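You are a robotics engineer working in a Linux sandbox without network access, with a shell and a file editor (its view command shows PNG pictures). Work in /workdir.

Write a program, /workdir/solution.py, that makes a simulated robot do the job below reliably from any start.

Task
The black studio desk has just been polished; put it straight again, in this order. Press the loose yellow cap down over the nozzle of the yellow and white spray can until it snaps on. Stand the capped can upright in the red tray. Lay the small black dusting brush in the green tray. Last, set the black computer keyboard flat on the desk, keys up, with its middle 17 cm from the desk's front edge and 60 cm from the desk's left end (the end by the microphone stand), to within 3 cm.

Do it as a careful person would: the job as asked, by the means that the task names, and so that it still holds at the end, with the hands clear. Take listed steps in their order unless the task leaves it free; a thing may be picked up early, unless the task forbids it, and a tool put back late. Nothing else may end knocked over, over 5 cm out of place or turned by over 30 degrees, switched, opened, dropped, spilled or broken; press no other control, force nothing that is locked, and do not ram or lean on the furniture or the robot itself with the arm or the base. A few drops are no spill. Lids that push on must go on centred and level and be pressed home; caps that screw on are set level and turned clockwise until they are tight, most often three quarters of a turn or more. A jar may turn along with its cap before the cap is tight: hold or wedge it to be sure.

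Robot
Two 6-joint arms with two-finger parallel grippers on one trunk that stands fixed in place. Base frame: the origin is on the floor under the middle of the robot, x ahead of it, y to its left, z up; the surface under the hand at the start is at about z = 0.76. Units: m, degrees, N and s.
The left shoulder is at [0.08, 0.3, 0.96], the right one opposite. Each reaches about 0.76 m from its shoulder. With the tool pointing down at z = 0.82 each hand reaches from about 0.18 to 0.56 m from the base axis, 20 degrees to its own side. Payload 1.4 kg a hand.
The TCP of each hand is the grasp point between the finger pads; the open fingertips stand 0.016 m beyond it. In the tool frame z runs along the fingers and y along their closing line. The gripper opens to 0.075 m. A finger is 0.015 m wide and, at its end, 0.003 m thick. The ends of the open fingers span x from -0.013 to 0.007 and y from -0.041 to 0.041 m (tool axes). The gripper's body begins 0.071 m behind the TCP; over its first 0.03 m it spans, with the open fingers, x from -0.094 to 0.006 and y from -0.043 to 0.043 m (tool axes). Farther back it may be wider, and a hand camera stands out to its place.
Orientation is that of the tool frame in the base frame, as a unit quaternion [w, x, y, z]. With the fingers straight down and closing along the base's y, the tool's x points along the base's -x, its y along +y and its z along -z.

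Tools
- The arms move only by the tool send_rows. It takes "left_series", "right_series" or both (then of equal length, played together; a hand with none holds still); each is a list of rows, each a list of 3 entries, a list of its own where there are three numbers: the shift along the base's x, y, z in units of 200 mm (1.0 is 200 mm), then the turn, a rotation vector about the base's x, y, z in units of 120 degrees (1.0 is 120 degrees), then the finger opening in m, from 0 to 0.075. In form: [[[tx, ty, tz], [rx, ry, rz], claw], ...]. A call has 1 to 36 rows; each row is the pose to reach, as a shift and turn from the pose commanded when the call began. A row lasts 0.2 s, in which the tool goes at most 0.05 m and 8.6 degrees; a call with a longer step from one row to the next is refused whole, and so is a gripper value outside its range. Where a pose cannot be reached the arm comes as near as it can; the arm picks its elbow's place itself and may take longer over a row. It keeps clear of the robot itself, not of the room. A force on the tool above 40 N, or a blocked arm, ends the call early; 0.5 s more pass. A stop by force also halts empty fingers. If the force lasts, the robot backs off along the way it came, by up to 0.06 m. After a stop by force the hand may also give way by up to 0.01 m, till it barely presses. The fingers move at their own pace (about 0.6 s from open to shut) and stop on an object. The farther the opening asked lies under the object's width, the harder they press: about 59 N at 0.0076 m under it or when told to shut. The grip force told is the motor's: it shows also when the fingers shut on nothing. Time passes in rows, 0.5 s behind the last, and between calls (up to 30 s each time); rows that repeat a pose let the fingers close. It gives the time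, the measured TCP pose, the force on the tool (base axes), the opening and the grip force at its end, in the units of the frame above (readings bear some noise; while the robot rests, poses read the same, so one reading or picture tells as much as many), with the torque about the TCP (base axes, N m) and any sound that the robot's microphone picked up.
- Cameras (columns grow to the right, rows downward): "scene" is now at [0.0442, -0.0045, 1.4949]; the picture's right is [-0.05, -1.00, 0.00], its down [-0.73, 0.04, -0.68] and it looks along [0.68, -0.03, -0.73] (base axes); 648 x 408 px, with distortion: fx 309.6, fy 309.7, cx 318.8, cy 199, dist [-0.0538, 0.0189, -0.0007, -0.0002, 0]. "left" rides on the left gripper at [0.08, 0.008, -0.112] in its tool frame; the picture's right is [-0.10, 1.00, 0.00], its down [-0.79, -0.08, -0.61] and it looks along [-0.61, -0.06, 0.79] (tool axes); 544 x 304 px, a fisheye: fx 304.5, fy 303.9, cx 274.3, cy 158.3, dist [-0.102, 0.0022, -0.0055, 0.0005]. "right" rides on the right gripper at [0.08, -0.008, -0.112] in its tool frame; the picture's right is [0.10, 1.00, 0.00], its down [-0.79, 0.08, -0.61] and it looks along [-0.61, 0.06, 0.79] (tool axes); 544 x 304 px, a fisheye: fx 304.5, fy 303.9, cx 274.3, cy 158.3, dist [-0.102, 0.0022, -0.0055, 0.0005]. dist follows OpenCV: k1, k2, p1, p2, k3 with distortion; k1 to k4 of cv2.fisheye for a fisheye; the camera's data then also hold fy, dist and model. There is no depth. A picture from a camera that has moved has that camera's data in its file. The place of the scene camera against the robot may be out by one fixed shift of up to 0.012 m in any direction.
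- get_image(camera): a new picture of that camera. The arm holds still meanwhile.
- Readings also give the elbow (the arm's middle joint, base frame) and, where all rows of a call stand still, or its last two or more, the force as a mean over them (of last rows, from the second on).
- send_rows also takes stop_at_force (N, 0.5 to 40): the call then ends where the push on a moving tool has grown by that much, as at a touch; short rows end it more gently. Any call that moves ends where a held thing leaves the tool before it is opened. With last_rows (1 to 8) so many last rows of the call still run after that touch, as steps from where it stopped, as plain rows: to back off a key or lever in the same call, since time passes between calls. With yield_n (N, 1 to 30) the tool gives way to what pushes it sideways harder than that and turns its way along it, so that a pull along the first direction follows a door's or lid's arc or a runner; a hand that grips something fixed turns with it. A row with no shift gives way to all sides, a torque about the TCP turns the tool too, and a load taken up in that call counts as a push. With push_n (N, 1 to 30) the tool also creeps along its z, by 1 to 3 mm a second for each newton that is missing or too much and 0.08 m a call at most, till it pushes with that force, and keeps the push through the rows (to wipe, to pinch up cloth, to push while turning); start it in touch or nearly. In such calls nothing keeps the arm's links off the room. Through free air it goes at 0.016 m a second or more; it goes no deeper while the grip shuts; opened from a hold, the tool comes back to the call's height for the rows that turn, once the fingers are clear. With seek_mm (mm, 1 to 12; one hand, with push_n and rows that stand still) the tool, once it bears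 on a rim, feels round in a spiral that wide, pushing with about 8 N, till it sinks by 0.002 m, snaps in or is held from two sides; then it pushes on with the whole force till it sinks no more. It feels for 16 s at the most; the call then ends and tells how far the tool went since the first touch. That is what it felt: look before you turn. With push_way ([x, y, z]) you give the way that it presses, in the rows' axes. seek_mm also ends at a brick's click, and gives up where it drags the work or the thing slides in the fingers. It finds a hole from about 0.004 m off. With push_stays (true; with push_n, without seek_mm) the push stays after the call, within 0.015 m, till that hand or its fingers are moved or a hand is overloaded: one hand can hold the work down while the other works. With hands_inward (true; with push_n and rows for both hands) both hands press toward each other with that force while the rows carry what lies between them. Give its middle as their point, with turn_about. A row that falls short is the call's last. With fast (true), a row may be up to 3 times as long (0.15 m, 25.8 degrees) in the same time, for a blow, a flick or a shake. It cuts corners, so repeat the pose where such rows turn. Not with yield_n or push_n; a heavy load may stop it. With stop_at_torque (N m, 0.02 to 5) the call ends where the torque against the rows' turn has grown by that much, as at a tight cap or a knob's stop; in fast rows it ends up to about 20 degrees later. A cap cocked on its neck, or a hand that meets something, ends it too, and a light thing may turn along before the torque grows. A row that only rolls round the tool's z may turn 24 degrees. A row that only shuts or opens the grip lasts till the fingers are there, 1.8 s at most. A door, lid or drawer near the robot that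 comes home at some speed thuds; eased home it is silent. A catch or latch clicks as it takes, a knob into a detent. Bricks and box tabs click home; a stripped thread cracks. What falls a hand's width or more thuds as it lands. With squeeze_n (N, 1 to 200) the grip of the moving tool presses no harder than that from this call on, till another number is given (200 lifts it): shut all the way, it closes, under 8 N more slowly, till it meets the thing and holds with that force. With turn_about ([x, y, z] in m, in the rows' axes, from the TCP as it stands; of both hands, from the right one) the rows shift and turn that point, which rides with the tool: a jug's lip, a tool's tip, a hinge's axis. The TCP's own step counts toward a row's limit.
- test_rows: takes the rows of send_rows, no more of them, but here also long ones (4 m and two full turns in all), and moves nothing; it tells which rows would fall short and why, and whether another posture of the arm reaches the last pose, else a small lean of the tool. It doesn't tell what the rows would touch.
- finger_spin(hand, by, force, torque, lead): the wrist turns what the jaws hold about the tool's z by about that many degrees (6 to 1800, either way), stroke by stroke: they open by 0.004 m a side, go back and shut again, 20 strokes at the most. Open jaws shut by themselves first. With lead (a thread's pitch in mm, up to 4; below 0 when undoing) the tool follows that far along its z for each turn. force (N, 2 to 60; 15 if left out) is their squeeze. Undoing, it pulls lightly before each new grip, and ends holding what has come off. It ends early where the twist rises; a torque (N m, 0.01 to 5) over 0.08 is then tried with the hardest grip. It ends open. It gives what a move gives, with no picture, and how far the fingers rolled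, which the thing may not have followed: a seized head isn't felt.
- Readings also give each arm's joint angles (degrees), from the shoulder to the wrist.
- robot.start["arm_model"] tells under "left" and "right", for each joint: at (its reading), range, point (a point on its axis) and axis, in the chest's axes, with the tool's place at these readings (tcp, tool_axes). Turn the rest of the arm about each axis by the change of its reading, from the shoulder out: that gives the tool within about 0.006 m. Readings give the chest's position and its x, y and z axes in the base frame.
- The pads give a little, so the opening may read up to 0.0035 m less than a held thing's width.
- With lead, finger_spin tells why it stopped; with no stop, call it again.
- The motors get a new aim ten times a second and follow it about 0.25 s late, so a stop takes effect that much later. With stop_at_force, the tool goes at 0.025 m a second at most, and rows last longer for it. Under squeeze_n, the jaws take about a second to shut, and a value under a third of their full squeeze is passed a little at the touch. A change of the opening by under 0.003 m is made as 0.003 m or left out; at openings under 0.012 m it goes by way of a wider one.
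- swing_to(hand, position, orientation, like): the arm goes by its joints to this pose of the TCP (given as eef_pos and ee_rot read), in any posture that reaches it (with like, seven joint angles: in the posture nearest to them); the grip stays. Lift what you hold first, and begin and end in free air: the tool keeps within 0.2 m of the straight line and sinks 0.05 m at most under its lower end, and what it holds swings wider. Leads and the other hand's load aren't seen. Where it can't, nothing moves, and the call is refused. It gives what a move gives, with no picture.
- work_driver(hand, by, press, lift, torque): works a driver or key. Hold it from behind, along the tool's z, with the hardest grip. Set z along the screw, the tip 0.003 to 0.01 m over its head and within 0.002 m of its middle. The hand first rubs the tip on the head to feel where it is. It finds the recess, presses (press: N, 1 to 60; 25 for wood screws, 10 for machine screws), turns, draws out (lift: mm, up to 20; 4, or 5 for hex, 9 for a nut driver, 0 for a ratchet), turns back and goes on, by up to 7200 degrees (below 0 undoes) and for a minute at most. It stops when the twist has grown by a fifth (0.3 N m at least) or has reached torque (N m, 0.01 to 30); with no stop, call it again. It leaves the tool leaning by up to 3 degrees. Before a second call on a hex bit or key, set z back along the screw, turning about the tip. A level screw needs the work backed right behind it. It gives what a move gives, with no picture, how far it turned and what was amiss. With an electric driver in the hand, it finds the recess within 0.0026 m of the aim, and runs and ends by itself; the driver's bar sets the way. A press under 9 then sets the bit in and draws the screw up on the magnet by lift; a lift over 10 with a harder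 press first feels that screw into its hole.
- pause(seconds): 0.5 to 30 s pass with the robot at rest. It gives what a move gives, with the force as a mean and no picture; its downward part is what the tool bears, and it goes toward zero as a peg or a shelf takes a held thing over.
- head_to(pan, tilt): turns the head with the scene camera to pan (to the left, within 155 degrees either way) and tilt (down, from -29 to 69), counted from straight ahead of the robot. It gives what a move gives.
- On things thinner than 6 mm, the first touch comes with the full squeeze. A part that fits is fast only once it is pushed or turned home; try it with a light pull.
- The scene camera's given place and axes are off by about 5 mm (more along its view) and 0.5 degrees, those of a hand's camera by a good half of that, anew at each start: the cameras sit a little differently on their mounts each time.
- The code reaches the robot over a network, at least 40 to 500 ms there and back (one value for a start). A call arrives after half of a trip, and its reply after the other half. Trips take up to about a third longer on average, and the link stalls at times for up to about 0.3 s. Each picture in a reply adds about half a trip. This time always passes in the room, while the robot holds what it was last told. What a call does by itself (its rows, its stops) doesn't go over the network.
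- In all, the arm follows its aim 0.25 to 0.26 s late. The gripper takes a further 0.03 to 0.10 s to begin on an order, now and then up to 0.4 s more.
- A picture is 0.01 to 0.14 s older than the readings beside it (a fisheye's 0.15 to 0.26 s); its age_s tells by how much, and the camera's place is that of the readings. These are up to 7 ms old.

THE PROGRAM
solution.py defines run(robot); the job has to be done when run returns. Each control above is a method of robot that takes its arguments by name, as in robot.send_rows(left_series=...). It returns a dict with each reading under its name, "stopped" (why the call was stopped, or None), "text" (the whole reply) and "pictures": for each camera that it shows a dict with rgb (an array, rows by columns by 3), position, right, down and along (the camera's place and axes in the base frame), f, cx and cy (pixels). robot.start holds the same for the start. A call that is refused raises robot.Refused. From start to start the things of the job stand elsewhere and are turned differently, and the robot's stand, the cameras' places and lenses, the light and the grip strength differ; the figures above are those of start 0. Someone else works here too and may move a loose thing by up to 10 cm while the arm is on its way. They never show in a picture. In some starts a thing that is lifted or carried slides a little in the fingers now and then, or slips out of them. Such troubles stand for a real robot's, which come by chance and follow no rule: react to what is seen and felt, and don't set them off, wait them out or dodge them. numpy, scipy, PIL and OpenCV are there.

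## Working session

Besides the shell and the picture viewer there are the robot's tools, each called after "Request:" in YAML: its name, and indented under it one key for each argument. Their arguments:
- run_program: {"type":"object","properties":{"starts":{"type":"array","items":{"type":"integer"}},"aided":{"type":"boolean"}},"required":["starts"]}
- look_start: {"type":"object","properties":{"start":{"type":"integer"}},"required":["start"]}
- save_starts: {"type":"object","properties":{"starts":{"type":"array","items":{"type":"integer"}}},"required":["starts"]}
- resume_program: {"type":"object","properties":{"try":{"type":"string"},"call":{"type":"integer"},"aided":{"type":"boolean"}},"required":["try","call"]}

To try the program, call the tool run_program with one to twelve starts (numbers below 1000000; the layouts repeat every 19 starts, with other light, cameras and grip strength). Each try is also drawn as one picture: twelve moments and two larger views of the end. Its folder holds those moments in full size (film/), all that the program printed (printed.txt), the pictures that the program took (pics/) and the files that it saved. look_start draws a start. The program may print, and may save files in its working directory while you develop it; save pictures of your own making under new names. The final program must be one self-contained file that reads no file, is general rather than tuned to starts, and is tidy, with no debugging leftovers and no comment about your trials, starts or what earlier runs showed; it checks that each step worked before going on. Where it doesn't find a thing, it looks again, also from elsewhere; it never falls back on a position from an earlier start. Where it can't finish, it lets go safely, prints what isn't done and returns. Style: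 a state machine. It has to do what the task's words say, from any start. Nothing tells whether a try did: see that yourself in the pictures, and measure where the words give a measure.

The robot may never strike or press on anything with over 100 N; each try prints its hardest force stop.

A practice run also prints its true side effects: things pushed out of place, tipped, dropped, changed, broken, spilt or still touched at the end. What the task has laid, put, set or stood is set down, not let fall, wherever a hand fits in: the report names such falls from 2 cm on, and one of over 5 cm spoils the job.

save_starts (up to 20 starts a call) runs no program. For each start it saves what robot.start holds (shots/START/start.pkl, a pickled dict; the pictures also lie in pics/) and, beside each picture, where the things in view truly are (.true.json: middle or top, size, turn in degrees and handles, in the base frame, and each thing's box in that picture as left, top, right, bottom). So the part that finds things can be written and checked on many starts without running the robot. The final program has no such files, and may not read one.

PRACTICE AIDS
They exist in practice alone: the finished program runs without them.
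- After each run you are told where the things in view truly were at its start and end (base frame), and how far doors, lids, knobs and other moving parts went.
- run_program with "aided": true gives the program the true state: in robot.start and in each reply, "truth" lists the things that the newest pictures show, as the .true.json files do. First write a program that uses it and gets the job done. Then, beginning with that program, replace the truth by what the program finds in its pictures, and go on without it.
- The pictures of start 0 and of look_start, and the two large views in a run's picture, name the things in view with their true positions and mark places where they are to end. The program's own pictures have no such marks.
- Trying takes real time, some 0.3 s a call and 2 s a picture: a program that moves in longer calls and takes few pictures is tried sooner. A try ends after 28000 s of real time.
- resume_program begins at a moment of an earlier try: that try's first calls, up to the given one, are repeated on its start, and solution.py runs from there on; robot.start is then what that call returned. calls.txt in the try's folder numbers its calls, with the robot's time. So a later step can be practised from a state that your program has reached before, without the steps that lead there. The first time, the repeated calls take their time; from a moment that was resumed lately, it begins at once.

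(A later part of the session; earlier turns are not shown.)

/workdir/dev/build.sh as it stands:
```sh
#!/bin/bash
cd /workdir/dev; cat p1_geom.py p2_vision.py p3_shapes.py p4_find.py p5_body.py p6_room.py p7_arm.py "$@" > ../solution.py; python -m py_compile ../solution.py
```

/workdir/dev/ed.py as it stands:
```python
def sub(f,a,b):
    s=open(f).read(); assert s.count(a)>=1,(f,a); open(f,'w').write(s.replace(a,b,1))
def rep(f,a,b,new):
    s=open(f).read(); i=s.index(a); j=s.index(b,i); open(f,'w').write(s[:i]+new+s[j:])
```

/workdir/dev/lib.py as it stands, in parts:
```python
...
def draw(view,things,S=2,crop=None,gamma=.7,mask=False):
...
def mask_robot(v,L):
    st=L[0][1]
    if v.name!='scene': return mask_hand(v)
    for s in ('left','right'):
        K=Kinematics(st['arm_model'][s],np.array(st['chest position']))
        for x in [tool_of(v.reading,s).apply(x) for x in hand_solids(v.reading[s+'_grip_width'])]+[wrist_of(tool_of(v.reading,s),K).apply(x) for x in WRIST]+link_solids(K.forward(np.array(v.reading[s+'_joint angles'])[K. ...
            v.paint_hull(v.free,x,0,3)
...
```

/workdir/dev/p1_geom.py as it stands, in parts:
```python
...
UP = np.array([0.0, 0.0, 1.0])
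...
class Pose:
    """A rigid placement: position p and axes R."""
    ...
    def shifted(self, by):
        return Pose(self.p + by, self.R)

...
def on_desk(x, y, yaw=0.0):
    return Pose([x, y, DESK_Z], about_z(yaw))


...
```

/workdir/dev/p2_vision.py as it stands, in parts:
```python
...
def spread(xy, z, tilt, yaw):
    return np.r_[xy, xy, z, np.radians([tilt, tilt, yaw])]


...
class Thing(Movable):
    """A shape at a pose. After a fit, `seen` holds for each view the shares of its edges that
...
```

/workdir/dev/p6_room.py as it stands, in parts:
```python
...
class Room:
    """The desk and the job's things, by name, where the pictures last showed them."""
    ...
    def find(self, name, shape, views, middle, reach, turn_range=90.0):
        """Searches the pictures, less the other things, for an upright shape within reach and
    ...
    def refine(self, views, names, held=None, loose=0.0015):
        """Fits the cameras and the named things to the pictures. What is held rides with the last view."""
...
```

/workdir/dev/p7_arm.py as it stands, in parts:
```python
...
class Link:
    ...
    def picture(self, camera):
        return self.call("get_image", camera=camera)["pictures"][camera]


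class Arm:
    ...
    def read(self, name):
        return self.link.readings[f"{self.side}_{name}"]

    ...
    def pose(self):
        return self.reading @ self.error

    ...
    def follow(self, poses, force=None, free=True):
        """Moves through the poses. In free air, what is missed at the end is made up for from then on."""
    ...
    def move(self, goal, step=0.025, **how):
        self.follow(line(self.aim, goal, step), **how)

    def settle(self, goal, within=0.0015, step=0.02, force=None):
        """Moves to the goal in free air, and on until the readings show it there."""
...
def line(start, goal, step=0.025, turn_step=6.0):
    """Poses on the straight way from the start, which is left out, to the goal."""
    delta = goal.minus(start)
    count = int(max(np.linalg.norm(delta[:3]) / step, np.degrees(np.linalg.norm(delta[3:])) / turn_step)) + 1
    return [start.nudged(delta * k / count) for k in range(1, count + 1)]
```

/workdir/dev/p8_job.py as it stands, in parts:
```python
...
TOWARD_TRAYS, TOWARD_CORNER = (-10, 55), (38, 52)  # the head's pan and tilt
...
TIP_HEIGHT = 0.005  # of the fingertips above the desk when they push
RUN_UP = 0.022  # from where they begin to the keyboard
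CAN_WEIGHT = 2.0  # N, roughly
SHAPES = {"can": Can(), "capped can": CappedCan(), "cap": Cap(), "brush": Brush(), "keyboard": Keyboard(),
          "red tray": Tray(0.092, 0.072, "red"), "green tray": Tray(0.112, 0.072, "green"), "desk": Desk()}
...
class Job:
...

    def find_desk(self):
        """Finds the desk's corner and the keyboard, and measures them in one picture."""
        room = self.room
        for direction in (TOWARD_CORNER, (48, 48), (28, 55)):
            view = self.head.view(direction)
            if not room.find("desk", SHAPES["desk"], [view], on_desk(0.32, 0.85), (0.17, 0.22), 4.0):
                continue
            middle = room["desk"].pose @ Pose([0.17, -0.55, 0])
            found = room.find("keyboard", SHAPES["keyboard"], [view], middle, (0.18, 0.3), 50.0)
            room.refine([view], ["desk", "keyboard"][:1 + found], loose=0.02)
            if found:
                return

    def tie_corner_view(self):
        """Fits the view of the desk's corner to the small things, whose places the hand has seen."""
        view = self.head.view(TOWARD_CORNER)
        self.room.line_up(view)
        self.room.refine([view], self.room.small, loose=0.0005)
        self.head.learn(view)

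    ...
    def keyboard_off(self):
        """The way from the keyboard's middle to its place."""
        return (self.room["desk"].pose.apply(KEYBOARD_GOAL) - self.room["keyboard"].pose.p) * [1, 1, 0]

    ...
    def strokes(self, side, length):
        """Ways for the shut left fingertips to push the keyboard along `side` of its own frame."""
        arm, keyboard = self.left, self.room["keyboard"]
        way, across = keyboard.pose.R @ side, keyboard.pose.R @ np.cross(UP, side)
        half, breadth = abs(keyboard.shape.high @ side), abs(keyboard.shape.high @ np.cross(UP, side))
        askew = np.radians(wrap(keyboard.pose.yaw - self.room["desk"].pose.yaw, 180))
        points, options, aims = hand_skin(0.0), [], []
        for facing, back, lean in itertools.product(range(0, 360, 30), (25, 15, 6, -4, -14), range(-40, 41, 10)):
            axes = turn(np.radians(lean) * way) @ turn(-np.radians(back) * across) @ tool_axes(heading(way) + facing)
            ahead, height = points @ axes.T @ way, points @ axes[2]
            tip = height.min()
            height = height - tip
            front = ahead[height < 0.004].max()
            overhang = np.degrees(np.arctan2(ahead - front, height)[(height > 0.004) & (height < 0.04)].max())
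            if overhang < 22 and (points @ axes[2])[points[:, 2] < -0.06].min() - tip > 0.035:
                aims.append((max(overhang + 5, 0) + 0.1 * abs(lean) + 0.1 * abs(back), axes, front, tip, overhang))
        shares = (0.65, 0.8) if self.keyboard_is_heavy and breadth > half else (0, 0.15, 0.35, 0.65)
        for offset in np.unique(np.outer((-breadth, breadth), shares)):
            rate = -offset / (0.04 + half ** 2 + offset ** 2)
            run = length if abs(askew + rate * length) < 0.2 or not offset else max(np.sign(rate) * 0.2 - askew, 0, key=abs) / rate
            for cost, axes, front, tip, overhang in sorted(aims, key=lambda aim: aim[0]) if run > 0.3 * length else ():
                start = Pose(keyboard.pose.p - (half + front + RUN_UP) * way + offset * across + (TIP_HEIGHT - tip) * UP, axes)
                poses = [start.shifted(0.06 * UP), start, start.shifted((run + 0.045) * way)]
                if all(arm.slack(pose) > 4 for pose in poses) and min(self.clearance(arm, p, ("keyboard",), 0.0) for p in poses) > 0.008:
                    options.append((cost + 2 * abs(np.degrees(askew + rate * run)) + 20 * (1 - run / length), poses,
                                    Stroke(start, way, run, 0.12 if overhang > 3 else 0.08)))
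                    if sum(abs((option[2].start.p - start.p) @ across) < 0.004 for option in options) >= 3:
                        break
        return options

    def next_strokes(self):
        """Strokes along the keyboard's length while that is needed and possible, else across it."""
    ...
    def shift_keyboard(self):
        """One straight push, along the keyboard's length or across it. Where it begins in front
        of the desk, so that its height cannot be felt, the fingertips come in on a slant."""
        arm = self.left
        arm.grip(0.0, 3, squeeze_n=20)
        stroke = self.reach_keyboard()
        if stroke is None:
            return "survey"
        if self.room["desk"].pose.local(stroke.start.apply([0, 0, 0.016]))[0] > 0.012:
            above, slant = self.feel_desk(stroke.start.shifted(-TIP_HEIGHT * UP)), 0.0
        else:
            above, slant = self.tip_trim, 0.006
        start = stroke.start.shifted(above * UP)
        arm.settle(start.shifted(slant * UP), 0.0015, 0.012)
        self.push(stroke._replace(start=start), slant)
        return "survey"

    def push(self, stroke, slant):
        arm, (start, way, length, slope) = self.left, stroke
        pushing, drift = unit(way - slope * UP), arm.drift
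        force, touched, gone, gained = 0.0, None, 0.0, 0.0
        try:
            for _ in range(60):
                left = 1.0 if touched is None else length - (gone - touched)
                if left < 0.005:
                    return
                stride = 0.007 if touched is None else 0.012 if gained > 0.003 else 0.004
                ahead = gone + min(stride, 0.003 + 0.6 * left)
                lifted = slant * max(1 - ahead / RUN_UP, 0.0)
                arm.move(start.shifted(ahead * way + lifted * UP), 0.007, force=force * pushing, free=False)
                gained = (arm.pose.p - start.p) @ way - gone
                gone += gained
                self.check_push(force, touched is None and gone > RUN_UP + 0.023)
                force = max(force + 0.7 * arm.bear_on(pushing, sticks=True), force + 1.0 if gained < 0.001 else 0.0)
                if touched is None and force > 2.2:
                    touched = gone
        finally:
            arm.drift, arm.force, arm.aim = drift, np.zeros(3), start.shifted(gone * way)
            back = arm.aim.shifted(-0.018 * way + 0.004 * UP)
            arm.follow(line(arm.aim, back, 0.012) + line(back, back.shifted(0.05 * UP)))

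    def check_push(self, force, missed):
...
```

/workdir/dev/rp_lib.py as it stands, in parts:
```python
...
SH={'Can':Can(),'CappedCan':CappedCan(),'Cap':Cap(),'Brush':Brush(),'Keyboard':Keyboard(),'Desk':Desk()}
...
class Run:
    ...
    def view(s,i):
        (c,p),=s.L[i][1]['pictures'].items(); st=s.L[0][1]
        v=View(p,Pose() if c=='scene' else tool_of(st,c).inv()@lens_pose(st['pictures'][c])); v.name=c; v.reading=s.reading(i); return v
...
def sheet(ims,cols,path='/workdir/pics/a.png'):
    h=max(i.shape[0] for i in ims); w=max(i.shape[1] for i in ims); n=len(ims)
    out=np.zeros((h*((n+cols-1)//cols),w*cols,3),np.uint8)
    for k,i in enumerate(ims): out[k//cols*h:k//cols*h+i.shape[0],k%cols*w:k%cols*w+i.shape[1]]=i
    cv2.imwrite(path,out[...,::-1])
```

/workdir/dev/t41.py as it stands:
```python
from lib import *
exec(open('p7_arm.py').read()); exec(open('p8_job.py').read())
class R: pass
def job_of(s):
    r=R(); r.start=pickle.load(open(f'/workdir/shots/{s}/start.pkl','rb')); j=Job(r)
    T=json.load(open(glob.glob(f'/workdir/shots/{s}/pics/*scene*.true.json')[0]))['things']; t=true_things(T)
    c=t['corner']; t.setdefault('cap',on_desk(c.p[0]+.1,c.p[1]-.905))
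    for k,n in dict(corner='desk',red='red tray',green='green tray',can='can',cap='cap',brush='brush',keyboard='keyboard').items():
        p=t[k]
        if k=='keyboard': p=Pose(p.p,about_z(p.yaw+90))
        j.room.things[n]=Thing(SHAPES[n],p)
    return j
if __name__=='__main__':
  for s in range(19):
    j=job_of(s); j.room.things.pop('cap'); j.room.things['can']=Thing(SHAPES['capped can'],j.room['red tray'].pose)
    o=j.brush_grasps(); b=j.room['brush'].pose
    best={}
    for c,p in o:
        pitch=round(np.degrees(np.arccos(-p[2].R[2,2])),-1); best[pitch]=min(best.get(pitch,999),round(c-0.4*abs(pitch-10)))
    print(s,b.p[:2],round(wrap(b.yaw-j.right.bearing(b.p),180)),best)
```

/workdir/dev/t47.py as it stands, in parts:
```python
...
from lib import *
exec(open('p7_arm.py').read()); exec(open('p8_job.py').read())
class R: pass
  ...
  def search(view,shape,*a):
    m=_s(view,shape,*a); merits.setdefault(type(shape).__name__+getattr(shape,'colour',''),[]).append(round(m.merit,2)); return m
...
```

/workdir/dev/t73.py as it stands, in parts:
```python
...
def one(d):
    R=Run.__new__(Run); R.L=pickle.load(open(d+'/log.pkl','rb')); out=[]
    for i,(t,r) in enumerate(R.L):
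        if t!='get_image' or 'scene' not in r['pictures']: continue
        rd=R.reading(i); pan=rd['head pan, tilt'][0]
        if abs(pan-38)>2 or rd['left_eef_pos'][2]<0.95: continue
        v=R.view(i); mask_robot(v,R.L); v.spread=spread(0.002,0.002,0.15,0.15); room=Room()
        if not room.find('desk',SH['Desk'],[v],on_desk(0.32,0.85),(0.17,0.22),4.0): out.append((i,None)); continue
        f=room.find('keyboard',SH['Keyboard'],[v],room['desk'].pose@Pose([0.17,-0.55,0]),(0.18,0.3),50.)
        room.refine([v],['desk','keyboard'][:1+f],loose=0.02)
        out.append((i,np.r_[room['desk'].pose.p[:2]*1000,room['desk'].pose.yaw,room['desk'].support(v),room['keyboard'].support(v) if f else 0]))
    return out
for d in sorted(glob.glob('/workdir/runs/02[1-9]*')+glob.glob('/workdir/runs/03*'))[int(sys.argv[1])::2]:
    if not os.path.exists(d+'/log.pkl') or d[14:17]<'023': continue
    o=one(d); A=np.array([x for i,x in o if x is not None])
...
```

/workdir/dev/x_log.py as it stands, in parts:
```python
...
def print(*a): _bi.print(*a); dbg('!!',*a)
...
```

```bash
cd /workdir/dev; cat > t74.py <<'E'
from rp_lib import *
ims=[]
for a in sys.argv[1:]:
    run,i=a.split(':'); R=Run(run); i=int(i)
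    v=R.view(i); mask_robot(v,R.L); v.spread=spread(0.002,0.002,0.15,0.15); room=Room()
    room.find('desk',SH['Desk'],[v],on_desk(0.32,0.85),(0.17,0.22),4.0); p=room['desk'].pose
    m=search(v,SH['Desk'],v.free,p.p,0.002,[p.yaw]); print(p.p,p.yaw,m.likeness,m.in_sight)
    m=search(v,SH['Desk'],v.free,np.array([0.295,0.86,0.76]),0.01,[-.5,0,.5]); print(' true',m.pose.p,m.pose.yaw,m.likeness,m.in_sight)
    room.refine([v],['desk'],loose=0.02)
    ims.append(draw(v,[room['desk']],S=2,mask=True,crop=(0,100,648,408)))
sheet(ims,1)
E
python t74.py 027_start48:8
```

```text
[0.254 0.856 0.76 ] 2.5 0.89857417345047 0.8125
 true [0.295 0.866 0.76 ] -0.5 0.8486328125 0.9333332777023315
```

View /workdir/pics/a.png

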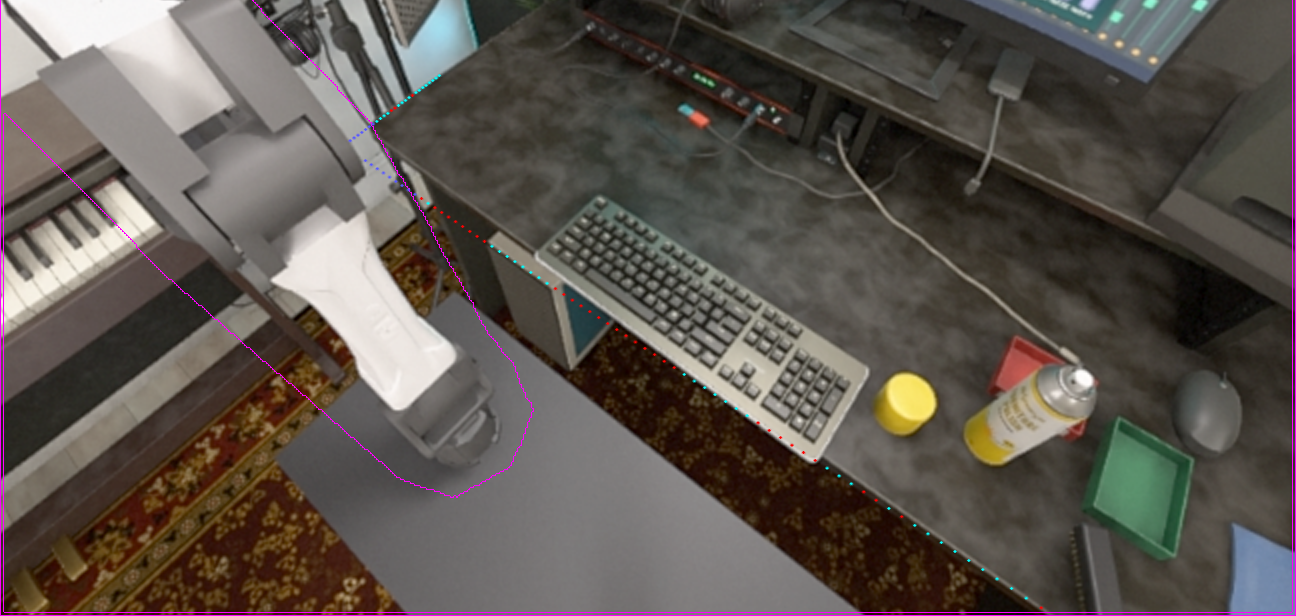

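```bash
cd /workdir/dev; cat > e_tmp.py <<'E'
from ed import *
rep('p8_job.py','''    def find_desk(self):''','''    def tie_corner_view''','''    def find_desk(self):
        """Finds the desk's corner and the keyboard, and measures them in one picture. The desk
        is sought again once the keyboard is known, which may jut out and pass for its edge."""
        room, corner = self.room, (on_desk(0.32, 0.85), (0.17, 0.22), 4.0)
        for direction in (TOWARD_CORNER, (48, 48), (28, 55)):
            views = [self.head.view(direction)]
            if (room.find("desk", SHAPES["desk"], views, *corner)
                    and room.find("keyboard", SHAPES["keyboard"], views, room["desk"].pose @ Pose([0.17, -0.55, 0]),
                                  (0.18, 0.3), 50.0)
                    and room.find("desk", SHAPES["desk"], views, *corner)):
                room.refine(views, ["desk", "keyboard"], loose=0.02)
                return

''')
sub('t73.py',"        room.refine([v],['desk','keyboard']","        if not room.find('desk',SH['Desk'],[v],on_desk(0.32,0.85),(0.17,0.22),4.0): out.append((i,None)); continue\n        room.refine([v],['desk','keyboard']")
sub('t73.py',"d[14:17]<'023'","d[14:17]<'021'")
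E
python e_tmp.py; (ulimit -v 2500000; timeout 570 python t73.py 0 > /tmp/a0.txt & timeout 570 python t73.py 1 > /tmp/a1.txt; wait); sort /tmp/a0.txt /tmp/a1.txt | sed 's/  */ /g; s/array//g' | cut -c1-220 | grep -E '48|\(|none|min sup \[0\.[0-7]'; cat /tmp/a0.txt /tmp/a1.txt | wc -l
```

```text
027_start48 8 [294.6 861. 0.2] min sup [0.87 0.95] 
029_start48 10 [294.8 860.8 0.2] min sup [0.9 0.94] 
031_start2 8 [322.1 822. -0.3] min sup [0.68 0.51] 
44
```

```bash
cd /workdir/dev; grep -l "left the tool" /workdir/runs/*/log.txt /workdir/runs/*/printed.txt 2>/dev/null; for f in $(grep -l "left the tool" /workdir/runs/*/log.txt); do grep -B3 -A7 '\*\*.*left the tool' $f | sed 's/  */ /g' | sed -E "s/\{.*brush/brush/; s/can.*bru/bru/" | cut -c1-170; done; python - <<'E'
import re,glob,numpy as np
for d in sorted(glob.glob('/workdir/runs/02[1-9]*')+glob.glob('/workdir/runs/03*')):
    try: L=open(d+'/log.txt').read().split('\n')
    except: continue
    last=None; st=None; out=[]
    for l in L:
        if l.startswith('=='):
            st=l.split()[1]
            if st in('survey','lift_can'): last=None
        m=re.search(r'tilt ([\d.]+).*inhand \[(.*?)\]',l)
        if m:
            p=np.array(m.group(2).split(),float)
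            if last is not None and st in('put_down','bring_cap','stand_can') and (np.linalg.norm(p-last)>6): out.append((st,(p-last).round().tolist(),m.group(1)))
            last=p
    if out: print(d[14:],out)
E
```

```text
/workdir/runs/021_start6/log.txt
/workdir/runs/033_start55/log.txt
/workdir/runs/021_start6/printed.txt
/workdir/runs/033_start55/printed.txt
 144 r [ 316 -158 831] miss [-1.4 0.2 -0.3 -0. 0.1 -0.3] w27.5
 L 146 err [-5.1 -5.8 2.6 1. -1. -0.6] bru [ 314 -157 807] 0.0/1.0 tilt 0.3 inhand [10.7 0.7 22. ]
== lay_brush 147 t 159.9
 ** 148 stopped in row 9 (right hand): the held thing left the tool; the commanded pose is now the measured one []
 148 r [ 367 -304 831] miss [0. 0. 0. 0. 0. 0.] w11.8
!! lay_brush: the right arm stopped: stopped in row 9 (right hand): the held thing left the tool; the commanded pose is now the measured one
== back_off 149 t 163.0
 149 r [ 367 -303 831] miss [ 0.5 -0.5 0.1 0. -0.1 -0.1] w0.0
 151 r [ 347 -304 887] miss [-0.3 0.5 -0.2 0.1 -0. 0.2] w75.0
== survey 152 t 167.6
 153 r [ 320 -449 1000] miss [-0.1 -0.8 -0.2 -0.2 -0. 0.1] w75.0
 L 143 err [-7.6 -4.8 -3.7 1. -2.3 -1.8] red? [ 583 -181 760] 0.0/1.0 bru [467 -76 760] 1.0/0.8 
 144 r [467 -76 787] miss [0. 0.3 0.1 0. 0.1 0.1] w47.6
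 L 146 err [-8.6 -4.1 -2.1 1.1 -2.8 -1.9] red? [ 582 -180 760] 0.0/1.0 bru [468 -76 760] 0.0/0.9 
 ** 148 stopped in row 5 (right hand): the held thing left the tool; the commanded pose is now the measured one []
 149 r [466 -76 825] miss [0. 0. 0. 0. 0. 0.] w0.0
!! take_brush: the right arm was hindered: stopped in row 5 (right hand): the held thing left the tool; the commanded pose is now the measured one
== back_off 150 t 226.3
 150 r [466 -75 827] miss [ 0.1 -0.4 -1.8 0.1 -0.1 -0.2] w0.0
 152 r [467 -96 878] miss [ 1.9 0.2 3.8 0.4 -0.4 -0.1] w74.8
== survey 153 t 231.6
 154 r [ 320 -450 1003] miss [ 0.2 -0.3 -3.1 0.1 0.6 -0.2] w74.8
021_start18 [('put_down', [7.0, 0.0, 8.0], '1.2')]
```

```bash
cd /workdir/dev; cat > e_tmp.py <<'E'
from ed import *
sub('p8_job.py','RUN_UP = 0.022','RUN_UP = 0.028')
sub('p8_job.py','''        arm.settle(start.shifted(slant * UP), 0.0015, 0.012)''','''        arm.settle(start.shifted(slant * UP), 0.0022, 0.012)''')
sub('p8_job.py','for _ in range(60):','for _ in range(80):')
sub('p8_job.py','0.012 if gained > 0.003','0.01 if gained > 0.003')
sub('p8_job.py','''            back = arm.aim.shifted(-0.018 * way + 0.004 * UP)
            arm.follow(line(arm.aim, back, 0.012) + line(back, back.shifted(0.05 * UP)))
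''','''            arm.move(start.shifted(max(gone - 0.018, 0.0) * way + 0.004 * UP), 0.008)
            arm.move(arm.aim.shifted(0.05 * UP))
''')
sub('p8_job.py','start.shifted((run + 0.045) * way)','start.shifted((RUN_UP + run + 0.02) * way)')
E
python e_tmp.py; cat > t75.py <<'E'
from t41 import *
for s in range(19):
    j=job_of(s); 
    for n in('cap','brush'): j.room.things.pop(n)
    j.room.things['can']=Thing(SHAPES['capped can'],j.room['red tray'].pose)
    k=j.room['keyboard'].pose; off=j.keyboard_off(); row=[]
    for dy in (0,0.02,0.05):
        j.room['keyboard'].pose=k.shifted([0,dy,0]); o=j.next_strokes()
        b=min(o,key=lambda x:x[0]) if o else None
        row.append(f"{len(o)}:{b[0]:.0f}{'xy'[int(abs(b[2].way[1])>.7)]}" if o else '-')
    print(s,off[:2].round(3),row,flush=True)
E
timeout 500 python t75.py
```

```text
0 [ 0.052 -0.155] ['21:12y', '21:14y', '15:21y']
1 [ 0.041 -0.126] ['21:1y', '21:2y', '21:3y']
2 [ 0.086 -0.064] ['21:1y', '21:1y', '21:1y']
3 [ 0.037 -0.169] ['21:14y', '19:14y', '12:21y']
4 [ 0.027 -0.108] ['21:1y', '21:1y', '21:1y']
5 [ 0.014 -0.159] ['21:7y', '21:9y', '21:13y']
6 [ 0.101 -0.122] ['21:1y', '21:1y', '21:2y']
7 [-0.014 -0.153] ['21:9y', '21:12y', '17:15y']
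8 [ 0.026 -0.083] ['21:1y', '21:1y', '21:2y']
9 [ 0.103 -0.098] ['21:1y', '21:1y', '21:2y']
10 [0.115 0.036] ['21:2y', '21:2y', '21:2y']
11 [ 0.078 -0.092] ['21:1y', '21:1y', '21:1y']
12 [ 0.101 -0.068] ['21:1y', '21:1y', '21:3y']
13 [ 0.091 -0.002] ['21:4x', '21:1y', '21:1y']
14 [ 0.102 -0.076] ['21:1y', '21:1y', '21:1y']
15 [ 0.055 -0.097] ['21:1y', '21:1y', '21:2y']
16 [ 0.068 -0.168] ['21:11y', '21:13y', '20:21y']
17 [ 0.049 -0.099] ['21:3y', '21:6y', '21:8y']
18 [0.104 0.003] ['21:4x', '21:2y', '21:1y']
```

```bash
cd /workdir/dev; ./build.sh p8_job.py x_log.py x_dbg.py; rm -f brush_looks.pkl.bak; df -h /workdir | tail -1
```

```text
/dev/vda        252G  6.1G   76G   8% /
```

Request:
run_program:
  starts: [64,48,57,68,69,70,71,72,74,75,59,76]

```text
start 64: the program ran to its end; ended at 445 s after 382 calls; force stops 0; side effects: tested tray was pushed out of place; picture: runs/034_start64/film.png
truly, at the start (base frame, m): furniture polish can middle [0.551, -0.072, 0.857], turned 21.0 degrees; reject tray top [0.58, -0.23, 0.763], turned -90.0 degrees; dusting brush middle [0.423, -0.168, 0.777], turned -172.0 degrees; tested tray top [0.53, -0.35, 0.763], turned 0.0 degrees; computer keyboard middle [0.534, 0.359, 0.768], turned -91.0 degrees; studio desk middle [0.76, -0.622, 0.384], turned -90.0 degrees; right control key middle [0.486, 0.301, 0.784], slid to -0.0 (shut 0.0, open 0.004); left key middle [0.485, 0.276, 0.784], slid to -0.0 (shut 0.0, open 0.004); menu key middle [0.486, 0.325, 0.784], slid to -0.0 (shut 0.0, open 0.004); down key middle [0.485, 0.257, 0.784], slid to -0.0 (shut 0.0, open 0.004); function key middle [0.486, 0.348, 0.784], slid to -0.0 (shut 0.0, open 0.004); right key middle [0.485, 0.238, 0.784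], slid to -0.0 (shut 0.0, open 0.004); right shift key middle [0.505, 0.315, 0.784], slid to -0.0 (shut 0.0, open 0.004); right alt key middle [0.487, 0.371, 0.784], slid to -0.0 (shut 0.0, open 0.004); up key middle [0.504, 0.257, 0.784], slid to -0.0 (shut 0.0, open 0.004); slash key middle [0.505, 0.35, 0.784], slid to -0.0 (shut 0.0, open 0.004)
truly, at the end (base frame, m): furniture polish can middle [0.584, -0.234, 0.86], turned 21.0 degrees; reject tray top [0.58, -0.23, 0.763], turned -90.0 degrees; dusting brush middle [0.429, -0.151, 0.79], turned -160.0 degrees; tested tray top [0.427, -0.181, 0.763], turned 20.0 degrees; computer keyboard middle [0.534, 0.359, 0.768], turned -91.0 degrees; studio desk middle [0.76, -0.622, 0.384], turned -90.0 degrees; microfiber cloth middle [0.468, -0.552, 0.763], its own corners [[0.358, -0.459, 0.763], [0.374, -0.656, 0.763], [0.571, -0.641, 0.766], [0.556, -0.445, 0.763]], 100% lying open; lid middle [0.584, -0.234, 0.953], turned -113.0 degrees; metronome weight middle [0.61, -0.625, 0.902], slid to 0.04 (shut 0.0, open 0.075); metronome rod middle [0.61, -0.625, 0.877], turned to 0.0 degrees (shut 0.0, open 22.0); tested tray middle [0.427, -0.181, 0.772], turned 20.0 degrees; metronome middle [0.649, -0.625, 0.86], turned -90.0 degrees; reject tray middle [0.58, -0.23, 0.772], turned -90.0 degrees; wireless mouse middle [0.67, -0.4, 0.779], turned -90.0 degrees; charging plug middle [0.649, -0.253, 0.763], turned -100.0 degrees
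truly, parts that move: right control key slides from 0 (shut) to 4 (open) mm: -0 at the start, -0 to -0 on the way, -0 at the end; left key slides from 0 (shut) to 4 (open) mm: -0 at the start, -0 to -0 on the way, -0 at the end; menu key slides from 0 (shut) to 4 (open) mm: -0 at the start, -0 to -0 on the way, -0 at the end; down key slides from 0 (shut) to 4 (open) mm: -0 at the start, -0 to -0 on the way, -0 at the end; function key slides from 0 (shut) to 4 (open) mm: -0 at the start, -0 to -0 on the way, -0 at the end; right key slides from 0 (shut) to 4 (open) mm: -0 at the start, -0 to -0 on the way, -0 at the end; right shift key slides from 0 (shut) to 4 (open) mm: -0 at the start, -0 to -0 on the way, -0 at the end; right alt key slides from 0 (shut) to 4 (open) mm: -0 at the start, -0 to -0 on the way, -0 at the end
The brush does not go down into the green tray as it is held.
put_down: the right hand is held up
The brush does not go down into the green tray as it is held.
put_down: the brush does not come down on the desk
The brush does not go down into the green tray as it is held.
put_down: the green tray is not where it should be
put_down: the right hand is held up
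put_down: the right hand is held up
put_down: the right hand is held up
Not done: brush not in the green tray; keyboard not in its place

start 48: the program ran to its end; ended at 383 s after 242 calls; force stops 0; side effects: none; picture: runs/034_start48/film.png
truly, at the start (base frame, m): furniture polish can middle [0.433, -0.151, 0.857], turned -131.0 degrees; reject tray top [0.53, -0.18, 0.763], turned -90.0 degrees; dusting brush middle [0.352, -0.282, 0.777], turned -157.0 degrees; tested tray top [0.48, -0.3, 0.763], turned 0.0 degrees; computer keyboard middle [0.355, 0.22, 0.768], turned -91.0 degrees; studio desk middle [0.71, -0.572, 0.384], turned -90.0 degrees; f five key middle [0.408, 0.299, 0.784], slid to -0.0 (shut 0.0, open 0.004); six key middle [0.384, 0.308, 0.784], slid to -0.0 (shut 0.0, open 0.004); seven key middle [0.383, 0.29, 0.784], slid to -0.0 (shut 0.0, open 0.004); f six key middle [0.408, 0.28, 0.784], slid to -0.0 (shut 0.0, open 0.004); f four key middle [0.408, 0.327, 0.784], slid to -0.0 (shut 0.0, open 0.004); five key middle [0.384, 0.327, 0.784], slid to -0.0 (shut 0.0, open 0.004); y key middle [0.365, 0.299, 0.784], slid to -0.0 (shut 0.0, open 0.004); eight key middle [0.383, 0.271, 0.784], slid to -0.0 (shut 0.0, open 0.004); t key middle [0.365, 0.318, 0.784], slid to -0.0 (shut 0.0, open 0.004); u key middle [0.364, 0.281, 0.784], slid to -0.0 (shut 0.0, open 0.004)
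truly, at the end (base frame, m): furniture polish can middle [0.535, -0.183, 0.86], turned -124.0 degrees; reject tray top [0.53, -0.18, 0.763], turned -90.0 degrees; dusting brush middle [0.481, -0.301, 0.78], turned -180.0 degrees; tested tray top [0.48, -0.3, 0.763], turned 0.0 degrees; computer keyboard middle [0.471, 0.247, 0.768], turned -88.0 degrees; studio desk middle [0.71, -0.572, 0.384], turned -90.0 degrees; microfiber cloth middle [0.418, -0.502, 0.763], its own corners [[0.308, -0.409, 0.763], [0.324, -0.606, 0.763], [0.521, -0.591, 0.766], [0.506, -0.395, 0.763]], 100% lying open; metronome weight middle [0.56, -0.575, 0.902], slid to 0.04 (shut 0.0, open 0.075); metronome rod middle [0.56, -0.575, 0.877], turned to 0.0 degrees (shut 0.0, open 22.0); tested tray middle [0.48, -0.3, 0.772], turned 0.0 degrees; lid middle [0.535, -0.183, 0.953], turned -120.0 degrees; metronome middle [0.599, -0.575, 0.86], turned -90.0 degrees; wireless mouse middle [0.62, -0.35, 0.779], turned -90.0 degrees; metronome winding key middle [0.61, -0.646, 0.79], turned to 0.0 degrees (shut 0.0, open 360.0); reject tray middle [0.53, -0.18, 0.772], turned -90.0 degrees; control key middle [0.417, 0.444, 0.784], slid to -0.0 (shut 0.0, open 0.004)
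truly, parts that move: f five key slides from 0 (shut) to 4 (open) mm: -0 at the start, -0 to -0 on the way, -0 at the end; six key slides from 0 (shut) to 4 (open) mm: -0 at the start, -0 to -0 on the way, -0 at the end; seven key slides from 0 (shut) to 4 (open) mm: -0 at the start, -0 to -0 on the way, -0 at the end; f six key slides from 0 (shut) to 4 (open) mm: -0 at the start, -0 to -0 on the way, -0 at the end; f four key slides from 0 (shut) to 4 (open) mm: -0 at the start, -0 to -0 on the way, -0 at the end; five key slides from 0 (shut) to 4 (open) mm: -0 at the start, -0 to -0 on the way, -0 at the end; y key slides from 0 (shut) to 4 (open) mm: -0 at the start, -0 to -0 on the way, -0 at the end; eight key slides from 0 (shut) to 4 (open) mm: -0 at the start, -0 to -0 on the way, -0 at the end
The desk is put straight.

start 57: the program ran to its end; ended at 353 s after 259 calls; force stops 0; side effects: none; picture: runs/034_start57/film.png
truly, at the start (base frame, m): furniture polish can middle [0.547, -0.022, 0.857], turned 81.0 degrees; reject tray top [0.53, -0.13, 0.763], turned -90.0 degrees; dusting brush middle [0.413, -0.145, 0.777], turned -149.0 degrees; tested tray top [0.48, -0.25, 0.763], turned 0.0 degrees; computer keyboard middle [0.418, 0.46, 0.768], turned -91.0 degrees; studio desk middle [0.71, -0.522, 0.384], turned -90.0 degrees; keypad five key middle [0.406, 0.297, 0.784], slid to -0.0 (shut 0.0, open 0.004); keypad two key middle [0.387, 0.297, 0.784], slid to -0.0 (shut 0.0, open 0.004); keypad four key middle [0.406, 0.315, 0.784], slid to -0.0 (shut 0.0, open 0.004); keypad one key middle [0.387, 0.315, 0.784], slid to -0.0 (shut 0.0, open 0.004); keypad six key middle [0.405, 0.278, 0.784], slid to -0.0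 (shut 0.0, open 0.004); keypad three key middle [0.387, 0.278, 0.784], slid to -0.0 (shut 0.0, open 0.004); keypad eight key middle [0.424, 0.296, 0.784], slid to -0.0 (shut 0.0, open 0.004); keypad zero key middle [0.368, 0.306, 0.784], slid to -0.0 (shut 0.0, open 0.004); keypad seven key middle [0.425, 0.315, 0.784], slid to -0.0 (shut 0.0, open 0.004); keypad nine key middle [0.424, 0.278, 0.784], slid to -0.0 (shut 0.0, open 0.004)
truly, at the end (base frame, m): furniture polish can middle [0.534, -0.128, 0.86], turned 82.0 degrees; reject tray top [0.53, -0.13, 0.763], turned -90.0 degrees; dusting brush middle [0.483, -0.249, 0.78], turned -180.0 degrees; tested tray top [0.48, -0.25, 0.763], turned 0.0 degrees; computer keyboard middle [0.471, 0.314, 0.768], turned -89.0 degrees; studio desk middle [0.71, -0.522, 0.384], turned -90.0 degrees; microfiber cloth middle [0.418, -0.452, 0.763], its own corners [[0.308, -0.359, 0.763], [0.324, -0.556, 0.763], [0.521, -0.541, 0.766], [0.506, -0.345, 0.763]], 100% lying open; metronome weight middle [0.56, -0.525, 0.902], slid to 0.04 (shut 0.0, open 0.075); metronome rod middle [0.56, -0.525, 0.877], turned to 0.0 degrees (shut 0.0, open 22.0); metronome middle [0.599, -0.525, 0.86], turned -90.0 degrees; tested tray middle [0.48, -0.25, 0.772], turned 0.0 degrees; lid middle [0.534, -0.128, 0.953], turned -88.0 degrees; metronome winding key middle [0.61, -0.596, 0.79], turned to 0.0 degrees (shut 0.0, open 360.0); wireless mouse middle [0.62, -0.3, 0.779], turned -90.0 degrees; control key middle [0.421, 0.512, 0.784], slid to -0.0 (shut 0.0, open 0.004); system key middle [0.421, 0.488, 0.784], slid to -0.0 (shut 0.0, open 0.004)
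truly, parts that move: keypad five key slides from 0 (shut) to 4 (open) mm: -0 at the start, -0 to -0 on the way, -0 at the end; keypad two key slides from 0 (shut) to 4 (open) mm: -0 at the start, -0 to -0 on the way, -0 at the end; keypad four key slides from 0 (shut) to 4 (open) mm: -0 at the start, -0 to -0 on the way, -0 at the end; keypad one key slides from 0 (shut) to 4 (open) mm: -0 at the start, -0 to -0 on the way, -0 at the end; keypad six key slides from 0 (shut) to 4 (open) mm: -0 at the start, -0 to -0 on the way, -0 at the end; keypad three key slides from 0 (shut) to 4 (open) mm: -0 at the start, -0 to -0 on the way, -0 at the end; keypad eight key slides from 0 (shut) to 4 (open) mm: -0 at the start, -0 to -0 on the way, -0 at the end; keypad zero key slides from 0 (shut) to 4 (open) mm: -0 at the start, -0 to -0 on the way, -0 at the end
The desk is put straight.

start 68: the program ran to its end; ended at 295 s after 247 calls; force stops 0; side effects: none; picture: runs/034_start68/film.png
truly, at the start (base frame, m): furniture polish can middle [0.492, -0.075, 0.857], turned -122.0 degrees; reject tray top [0.53, -0.23, 0.763], turned -90.0 degrees; dusting brush middle [0.379, -0.218, 0.777], turned 117.0 degrees; tested tray top [0.48, -0.35, 0.763], turned 0.0 degrees; computer keyboard middle [0.392, 0.298, 0.768], turned -91.0 degrees; studio desk middle [0.71, -0.622, 0.384], turned -90.0 degrees; p key middle [0.401, 0.303, 0.784], slid to -0.0 (shut 0.0, open 0.004); semicolon key middle [0.382, 0.298, 0.784], slid to -0.0 (shut 0.0, open 0.004); open bracket key middle [0.4, 0.284, 0.784], slid to -0.0 (shut 0.0, open 0.004); o key middle [0.401, 0.321, 0.784], slid to -0.0 (shut 0.0, open 0.004); l key middle [0.382, 0.317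, 0.784], slid to -0.0 (shut 0.0, open 0.004); minus key middle [0.419, 0.293, 0.784], slid to -0.0 (shut 0.0, open 0.004); quote key middle [0.382, 0.279, 0.784], slid to -0.0 (shut 0.0, open 0.004); zero key middle [0.419, 0.312, 0.784], slid to -0.0 (shut 0.0, open 0.004); equals key middle [0.419, 0.274, 0.784], slid to -0.0 (shut 0.0, open 0.004); period key middle [0.363, 0.308, 0.784], slid to -0.0 (shut 0.0, open 0.004)
truly, at the end (base frame, m): furniture polish can middle [0.533, -0.233, 0.86], turned -126.0 degrees; reject tray top [0.53, -0.23, 0.763], turned -90.0 degrees; dusting brush middle [0.481, -0.351, 0.78], turned 179.0 degrees; tested tray top [0.48, -0.35, 0.763], turned 0.0 degrees; computer keyboard middle [0.466, 0.217, 0.768], turned -89.0 degrees; studio desk middle [0.71, -0.622, 0.384], turned -90.0 degrees; microfiber cloth middle [0.418, -0.552, 0.763], its own corners [[0.308, -0.459, 0.763], [0.324, -0.656, 0.763], [0.521, -0.641, 0.766], [0.506, -0.445, 0.763]], 100% lying open; tested tray middle [0.48, -0.35, 0.772], turned 0.0 degrees; lid middle [0.533, -0.233, 0.953], turned -98.0 degrees; metronome rod middle [0.56, -0.625, 0.877], turned to 0.0 degrees (shut 0.0, open 22.0); metronome middle [0.599, -0.625, 0.86], turned -90.0 degrees; wireless mouse middle [0.62, -0.4, 0.779], turned -90.0 degrees; reject tray middle [0.53, -0.23, 0.772], turned -90.0 degrees; charging plug middle [0.599, -0.253, 0.763], turned -100.0 degrees
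truly, parts that move: p key slides from 0 (shut) to 4 (open) mm: -0 at the start, -0 to -0 on the way, -0 at the end; semicolon key slides from 0 (shut) to 4 (open) mm: -0 at the start, -0 to -0 on the way, -0 at the end; open bracket key slides from 0 (shut) to 4 (open) mm: -0 at the start, -0 to -0 on the way, -0 at the end; o key slides from 0 (shut) to 4 (open) mm: -0 at the start, -0 to -0 on the way, -0 at the end; l key slides from 0 (shut) to 4 (open) mm: -0 at the start, -0 to -0 on the way, -0 at the end; minus key slides from 0 (shut) to 4 (open) mm: -0 at the start, -0 to -0 on the way, -0 at the end; quote key slides from 0 (shut) to 4 (open) mm: -0 at the start, -0 to -0 on the way, -0 at the end; zero key slides from 0 (shut) to 4 (open) mm: -0 at the start, -0 to -0 on the way, -0 at the end
The desk is put straight.

start 69: the program ran to its end; ended at 315 s after 271 calls; force stops 0; side effects: none; picture: runs/034_start69/film.png
truly, at the start (base frame, m): furniture polish can middle [0.503, 0.024, 0.857], turned -138.0 degrees; reject tray top [0.53, -0.13, 0.763], turned -90.0 degrees; dusting brush middle [0.382, -0.099, 0.777], turned -132.0 degrees; tested tray top [0.48, -0.25, 0.763], turned 0.0 degrees; computer keyboard middle [0.369, 0.373, 0.768], turned -91.0 degrees; studio desk middle [0.71, -0.522, 0.384], turned -90.0 degrees; insert key middle [0.395, 0.288, 0.784], slid to -0.0 (shut 0.0, open 0.004); backspace key middle [0.396, 0.321, 0.784], slid to -0.0 (shut 0.0, open 0.004); backslash key middle [0.377, 0.317, 0.784], slid to -0.0 (shut 0.0, open 0.004); f twelve key middle [0.42, 0.312, 0.784], slid to -0.0 (shut 0.0, open 0.004); delete key middle [0.376, 0.289, 0.784], slid to -0.0 (shut 0.0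, open 0.004); print key middle [0.42, 0.288, 0.784], slid to -0.0 (shut 0.0, open 0.004); home key middle [0.395, 0.27, 0.784], slid to -0.0 (shut 0.0, open 0.004); f eleven key middle [0.42, 0.33, 0.784], slid to -0.0 (shut 0.0, open 0.004); end key middle [0.376, 0.27, 0.784], slid to -0.0 (shut 0.0, open 0.004); scroll key middle [0.42, 0.269, 0.784], slid to -0.0 (shut 0.0, open 0.004)
truly, at the end (base frame, m): furniture polish can middle [0.538, -0.129, 0.86], turned -140.0 degrees; reject tray top [0.531, -0.13, 0.763], turned -90.0 degrees; dusting brush middle [0.482, -0.249, 0.78], turned -179.0 degrees; tested tray top [0.48, -0.25, 0.763], turned 0.0 degrees; computer keyboard middle [0.465, 0.301, 0.768], turned -89.0 degrees; studio desk middle [0.71, -0.522, 0.384], turned -90.0 degrees; microfiber cloth middle [0.418, -0.452, 0.763], its own corners [[0.308, -0.359, 0.763], [0.324, -0.556, 0.763], [0.521, -0.541, 0.766], [0.506, -0.345, 0.763]], 100% lying open; metronome weight middle [0.56, -0.525, 0.902], slid to 0.04 (shut 0.0, open 0.075); metronome rod middle [0.56, -0.525, 0.877], turned to 0.0 degrees (shut 0.0, open 22.0); metronome middle [0.599, -0.525, 0.86], turned -90.0 degrees; tested tray middle [0.48, -0.25, 0.772], turned 0.0 degrees; metronome winding key middle [0.61, -0.596, 0.79], turned to 0.0 degrees (shut 0.0, open 360.0); lid middle [0.538, -0.129, 0.953], turned -108.0 degrees; wireless mouse middle [0.62, -0.3, 0.779], turned -90.0 degrees; control key middle [0.416, 0.499, 0.784], slid to -0.0 (shut 0.0, open 0.004); system key middle [0.416, 0.476, 0.784], slid to -0.0 (shut 0.0, open 0.004)
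truly, parts that move: insert key slides from 0 (shut) to 4 (open) mm: -0 at the start, -0 to -0 on the way, -0 at the end; backspace key slides from 0 (shut) to 4 (open) mm: -0 at the start, -0 to -0 on the way, -0 at the end; backslash key slides from 0 (shut) to 4 (open) mm: -0 at the start, -0 to -0 on the way, -0 at the end; f twelve key slides from 0 (shut) to 4 (open) mm: -0 at the start, -0 to -0 on the way, -0 at the end; delete key slides from 0 (shut) to 4 (open) mm: -0 at the start, -0 to -0 on the way, -0 at the end; print key slides from 0 (shut) to 4 (open) mm: -0 at the start, -0 to -0 on the way, -0 at the end; home key slides from 0 (shut) to 4 (open) mm: -0 at the start, -0 to -0 on the way, -0 at the end; f eleven key slides from 0 (shut) to 4 (open) mm: -0 at the start, -0 to -0 on the way, -0 at the end
stand_can: the red tray is not where it should be
The desk is put straight.

start 70: the program ran to its end; ended at 260 s after 233 calls; force stops 0; side effects: none; picture: runs/034_start70/film.png
truly, at the start (base frame, m): furniture polish can middle [0.514, -0.046, 0.857], turned 69.0 degrees; reject tray top [0.53, -0.23, 0.763], turned -90.0 degrees; dusting brush middle [0.334, -0.192, 0.777], turned 89.0 degrees; tested tray top [0.48, -0.35, 0.763], turned 0.0 degrees; computer keyboard middle [0.379, 0.208, 0.768], turned -91.0 degrees; studio desk middle [0.71, -0.622, 0.384], turned -90.0 degrees; t key middle [0.389, 0.306, 0.784], slid to -0.0 (shut 0.0, open 0.004); six key middle [0.408, 0.296, 0.784], slid to -0.0 (shut 0.0, open 0.004); y key middle [0.389, 0.287, 0.784], slid to -0.0 (shut 0.0, open 0.004); five key middle [0.408, 0.315, 0.784], slid to -0.0 (shut 0.0, open 0.004); seven key middle [0.407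, 0.278, 0.784], slid to -0.0 (shut 0.0, open 0.004); r key middle [0.389, 0.325, 0.784], slid to -0.0 (shut 0.0, open 0.004); g key middle [0.37, 0.302, 0.784], slid to -0.0 (shut 0.0, open 0.004); h key middle [0.37, 0.283, 0.784], slid to -0.0 (shut 0.0, open 0.004); u key middle [0.388, 0.269, 0.784], slid to -0.0 (shut 0.0, open 0.004); f key middle [0.37, 0.32, 0.784], slid to -0.0 (shut 0.0, open 0.004)
truly, at the end (base frame, m): furniture polish can middle [0.436, -0.22, 0.857], turned 53.0 degrees; reject tray top [0.53, -0.23, 0.763], turned -90.0 degrees; dusting brush middle [0.334, -0.192, 0.777], turned 89.0 degrees; tested tray top [0.48, -0.35, 0.763], turned 0.0 degrees; computer keyboard middle [0.379, 0.208, 0.768], turned -91.0 degrees; studio desk middle [0.71, -0.622, 0.384], turned -90.0 degrees; microfiber cloth middle [0.418, -0.552, 0.763], its own corners [[0.308, -0.459, 0.763], [0.324, -0.656, 0.763], [0.521, -0.641, 0.766], [0.506, -0.445, 0.763]], 100% lying open; tested tray middle [0.48, -0.35, 0.772], turned 0.0 degrees; metronome rod middle [0.56, -0.625, 0.877], turned to 0.0 degrees (shut 0.0, open 22.0); metronome middle [0.599, -0.625, 0.86], turned -90.0 degrees; control key middle [0.334, 0.407, 0.784], slid to -0.0 (shut 0.0, open 0.004); wireless mouse middle [0.62, -0.4, 0.779], turned -90.0 degrees; reject tray middle [0.53, -0.23, 0.772], turned -90.0 degrees; system key middle [0.334, 0.384, 0.784], slid to -0.0 (shut 0.0, open 0.004); shift key middle [0.353, 0.398, 0.784], slid to -0.0 (shut 0.0, open 0.004); alt key middle [0.334, 0.361, 0.784], slid to -0.0 (shut 0.0, open 0.004)
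truly, parts that move: t key slides from 0 (shut) to 4 (open) mm: -0 at the start, -0 to -0 on the way, -0 at the end; six key slides from 0 (shut) to 4 (open) mm: -0 at the start, -0 to -0 on the way, -0 at the end; y key slides from 0 (shut) to 4 (open) mm: -0 at the start, -0 to -0 on the way, -0 at the end; five key slides from 0 (shut) to 4 (open) mm: -0 at the start, -0 to -0 on the way, -0 at the end; seven key slides from 0 (shut) to 4 (open) mm: -0 at the start, -0 to -0 on the way, -0 at the end; r key slides from 0 (shut) to 4 (open) mm: -0 at the start, -0 to -0 on the way, -0 at the end; g key slides from 0 (shut) to 4 (open) mm: -0 at the start, -0 to -0 on the way, -0 at the end; h key slides from 0 (shut) to 4 (open) mm: -0 at the start, -0 to -0 on the way, -0 at the end
seat_cap: the cap does not sit squarely on the can
seat_cap: the cap does not sit squarely on the can
seat_cap: the can is not where it should be
put_down: the right hand is held up
put_down: the right hand is held up
put_down: the right hand is held up
Not done: cap not pressed on; can not in the red tray; brush not in the green tray; keyboard not in its place

start 71: the program ran to its end; ended at 307 s after 258 calls; force stops 0; side effects: none; picture: runs/034_start71/film.png
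truly, at the start (base frame, m): furniture polish can middle [0.493, -0.048, 0.857], turned 85.0 degrees; reject tray top [0.53, -0.18, 0.763], turned -90.0 degrees; dusting brush middle [0.339, -0.297, 0.777], turned 37.0 degrees; tested tray top [0.48, -0.3, 0.763], turned 0.0 degrees; computer keyboard middle [0.368, 0.332, 0.768], turned -91.0 degrees; studio desk middle [0.71, -0.572, 0.384], turned -90.0 degrees; equals key middle [0.395, 0.308, 0.784], slid to -0.0 (shut 0.0, open 0.004); backspace key middle [0.395, 0.28, 0.784], slid to -0.0 (shut 0.0, open 0.004); close bracket key middle [0.376, 0.299, 0.784], slid to -0.0 (shut 0.0, open 0.004); f ten key middle [0.42, 0.308, 0.784], slid to -0.0 (shut 0.0, open 0.004); f eleven key middle [0.419, 0.289, 0.784], slid to -0.0 (shut 0.0, open 0.004); open bracket key middle [0.376, 0.318, 0.784], slid to -0.0 (shut 0.0, open 0.004); minus key middle [0.395, 0.327, 0.784], slid to -0.0 (shut 0.0, open 0.004); backslash key middle [0.376, 0.276, 0.784], slid to -0.0 (shut 0.0, open 0.004); f nine key middle [0.42, 0.327, 0.784], slid to -0.0 (shut 0.0, open 0.004); f twelve key middle [0.419, 0.271, 0.784], slid to -0.0 (shut 0.0, open 0.004)
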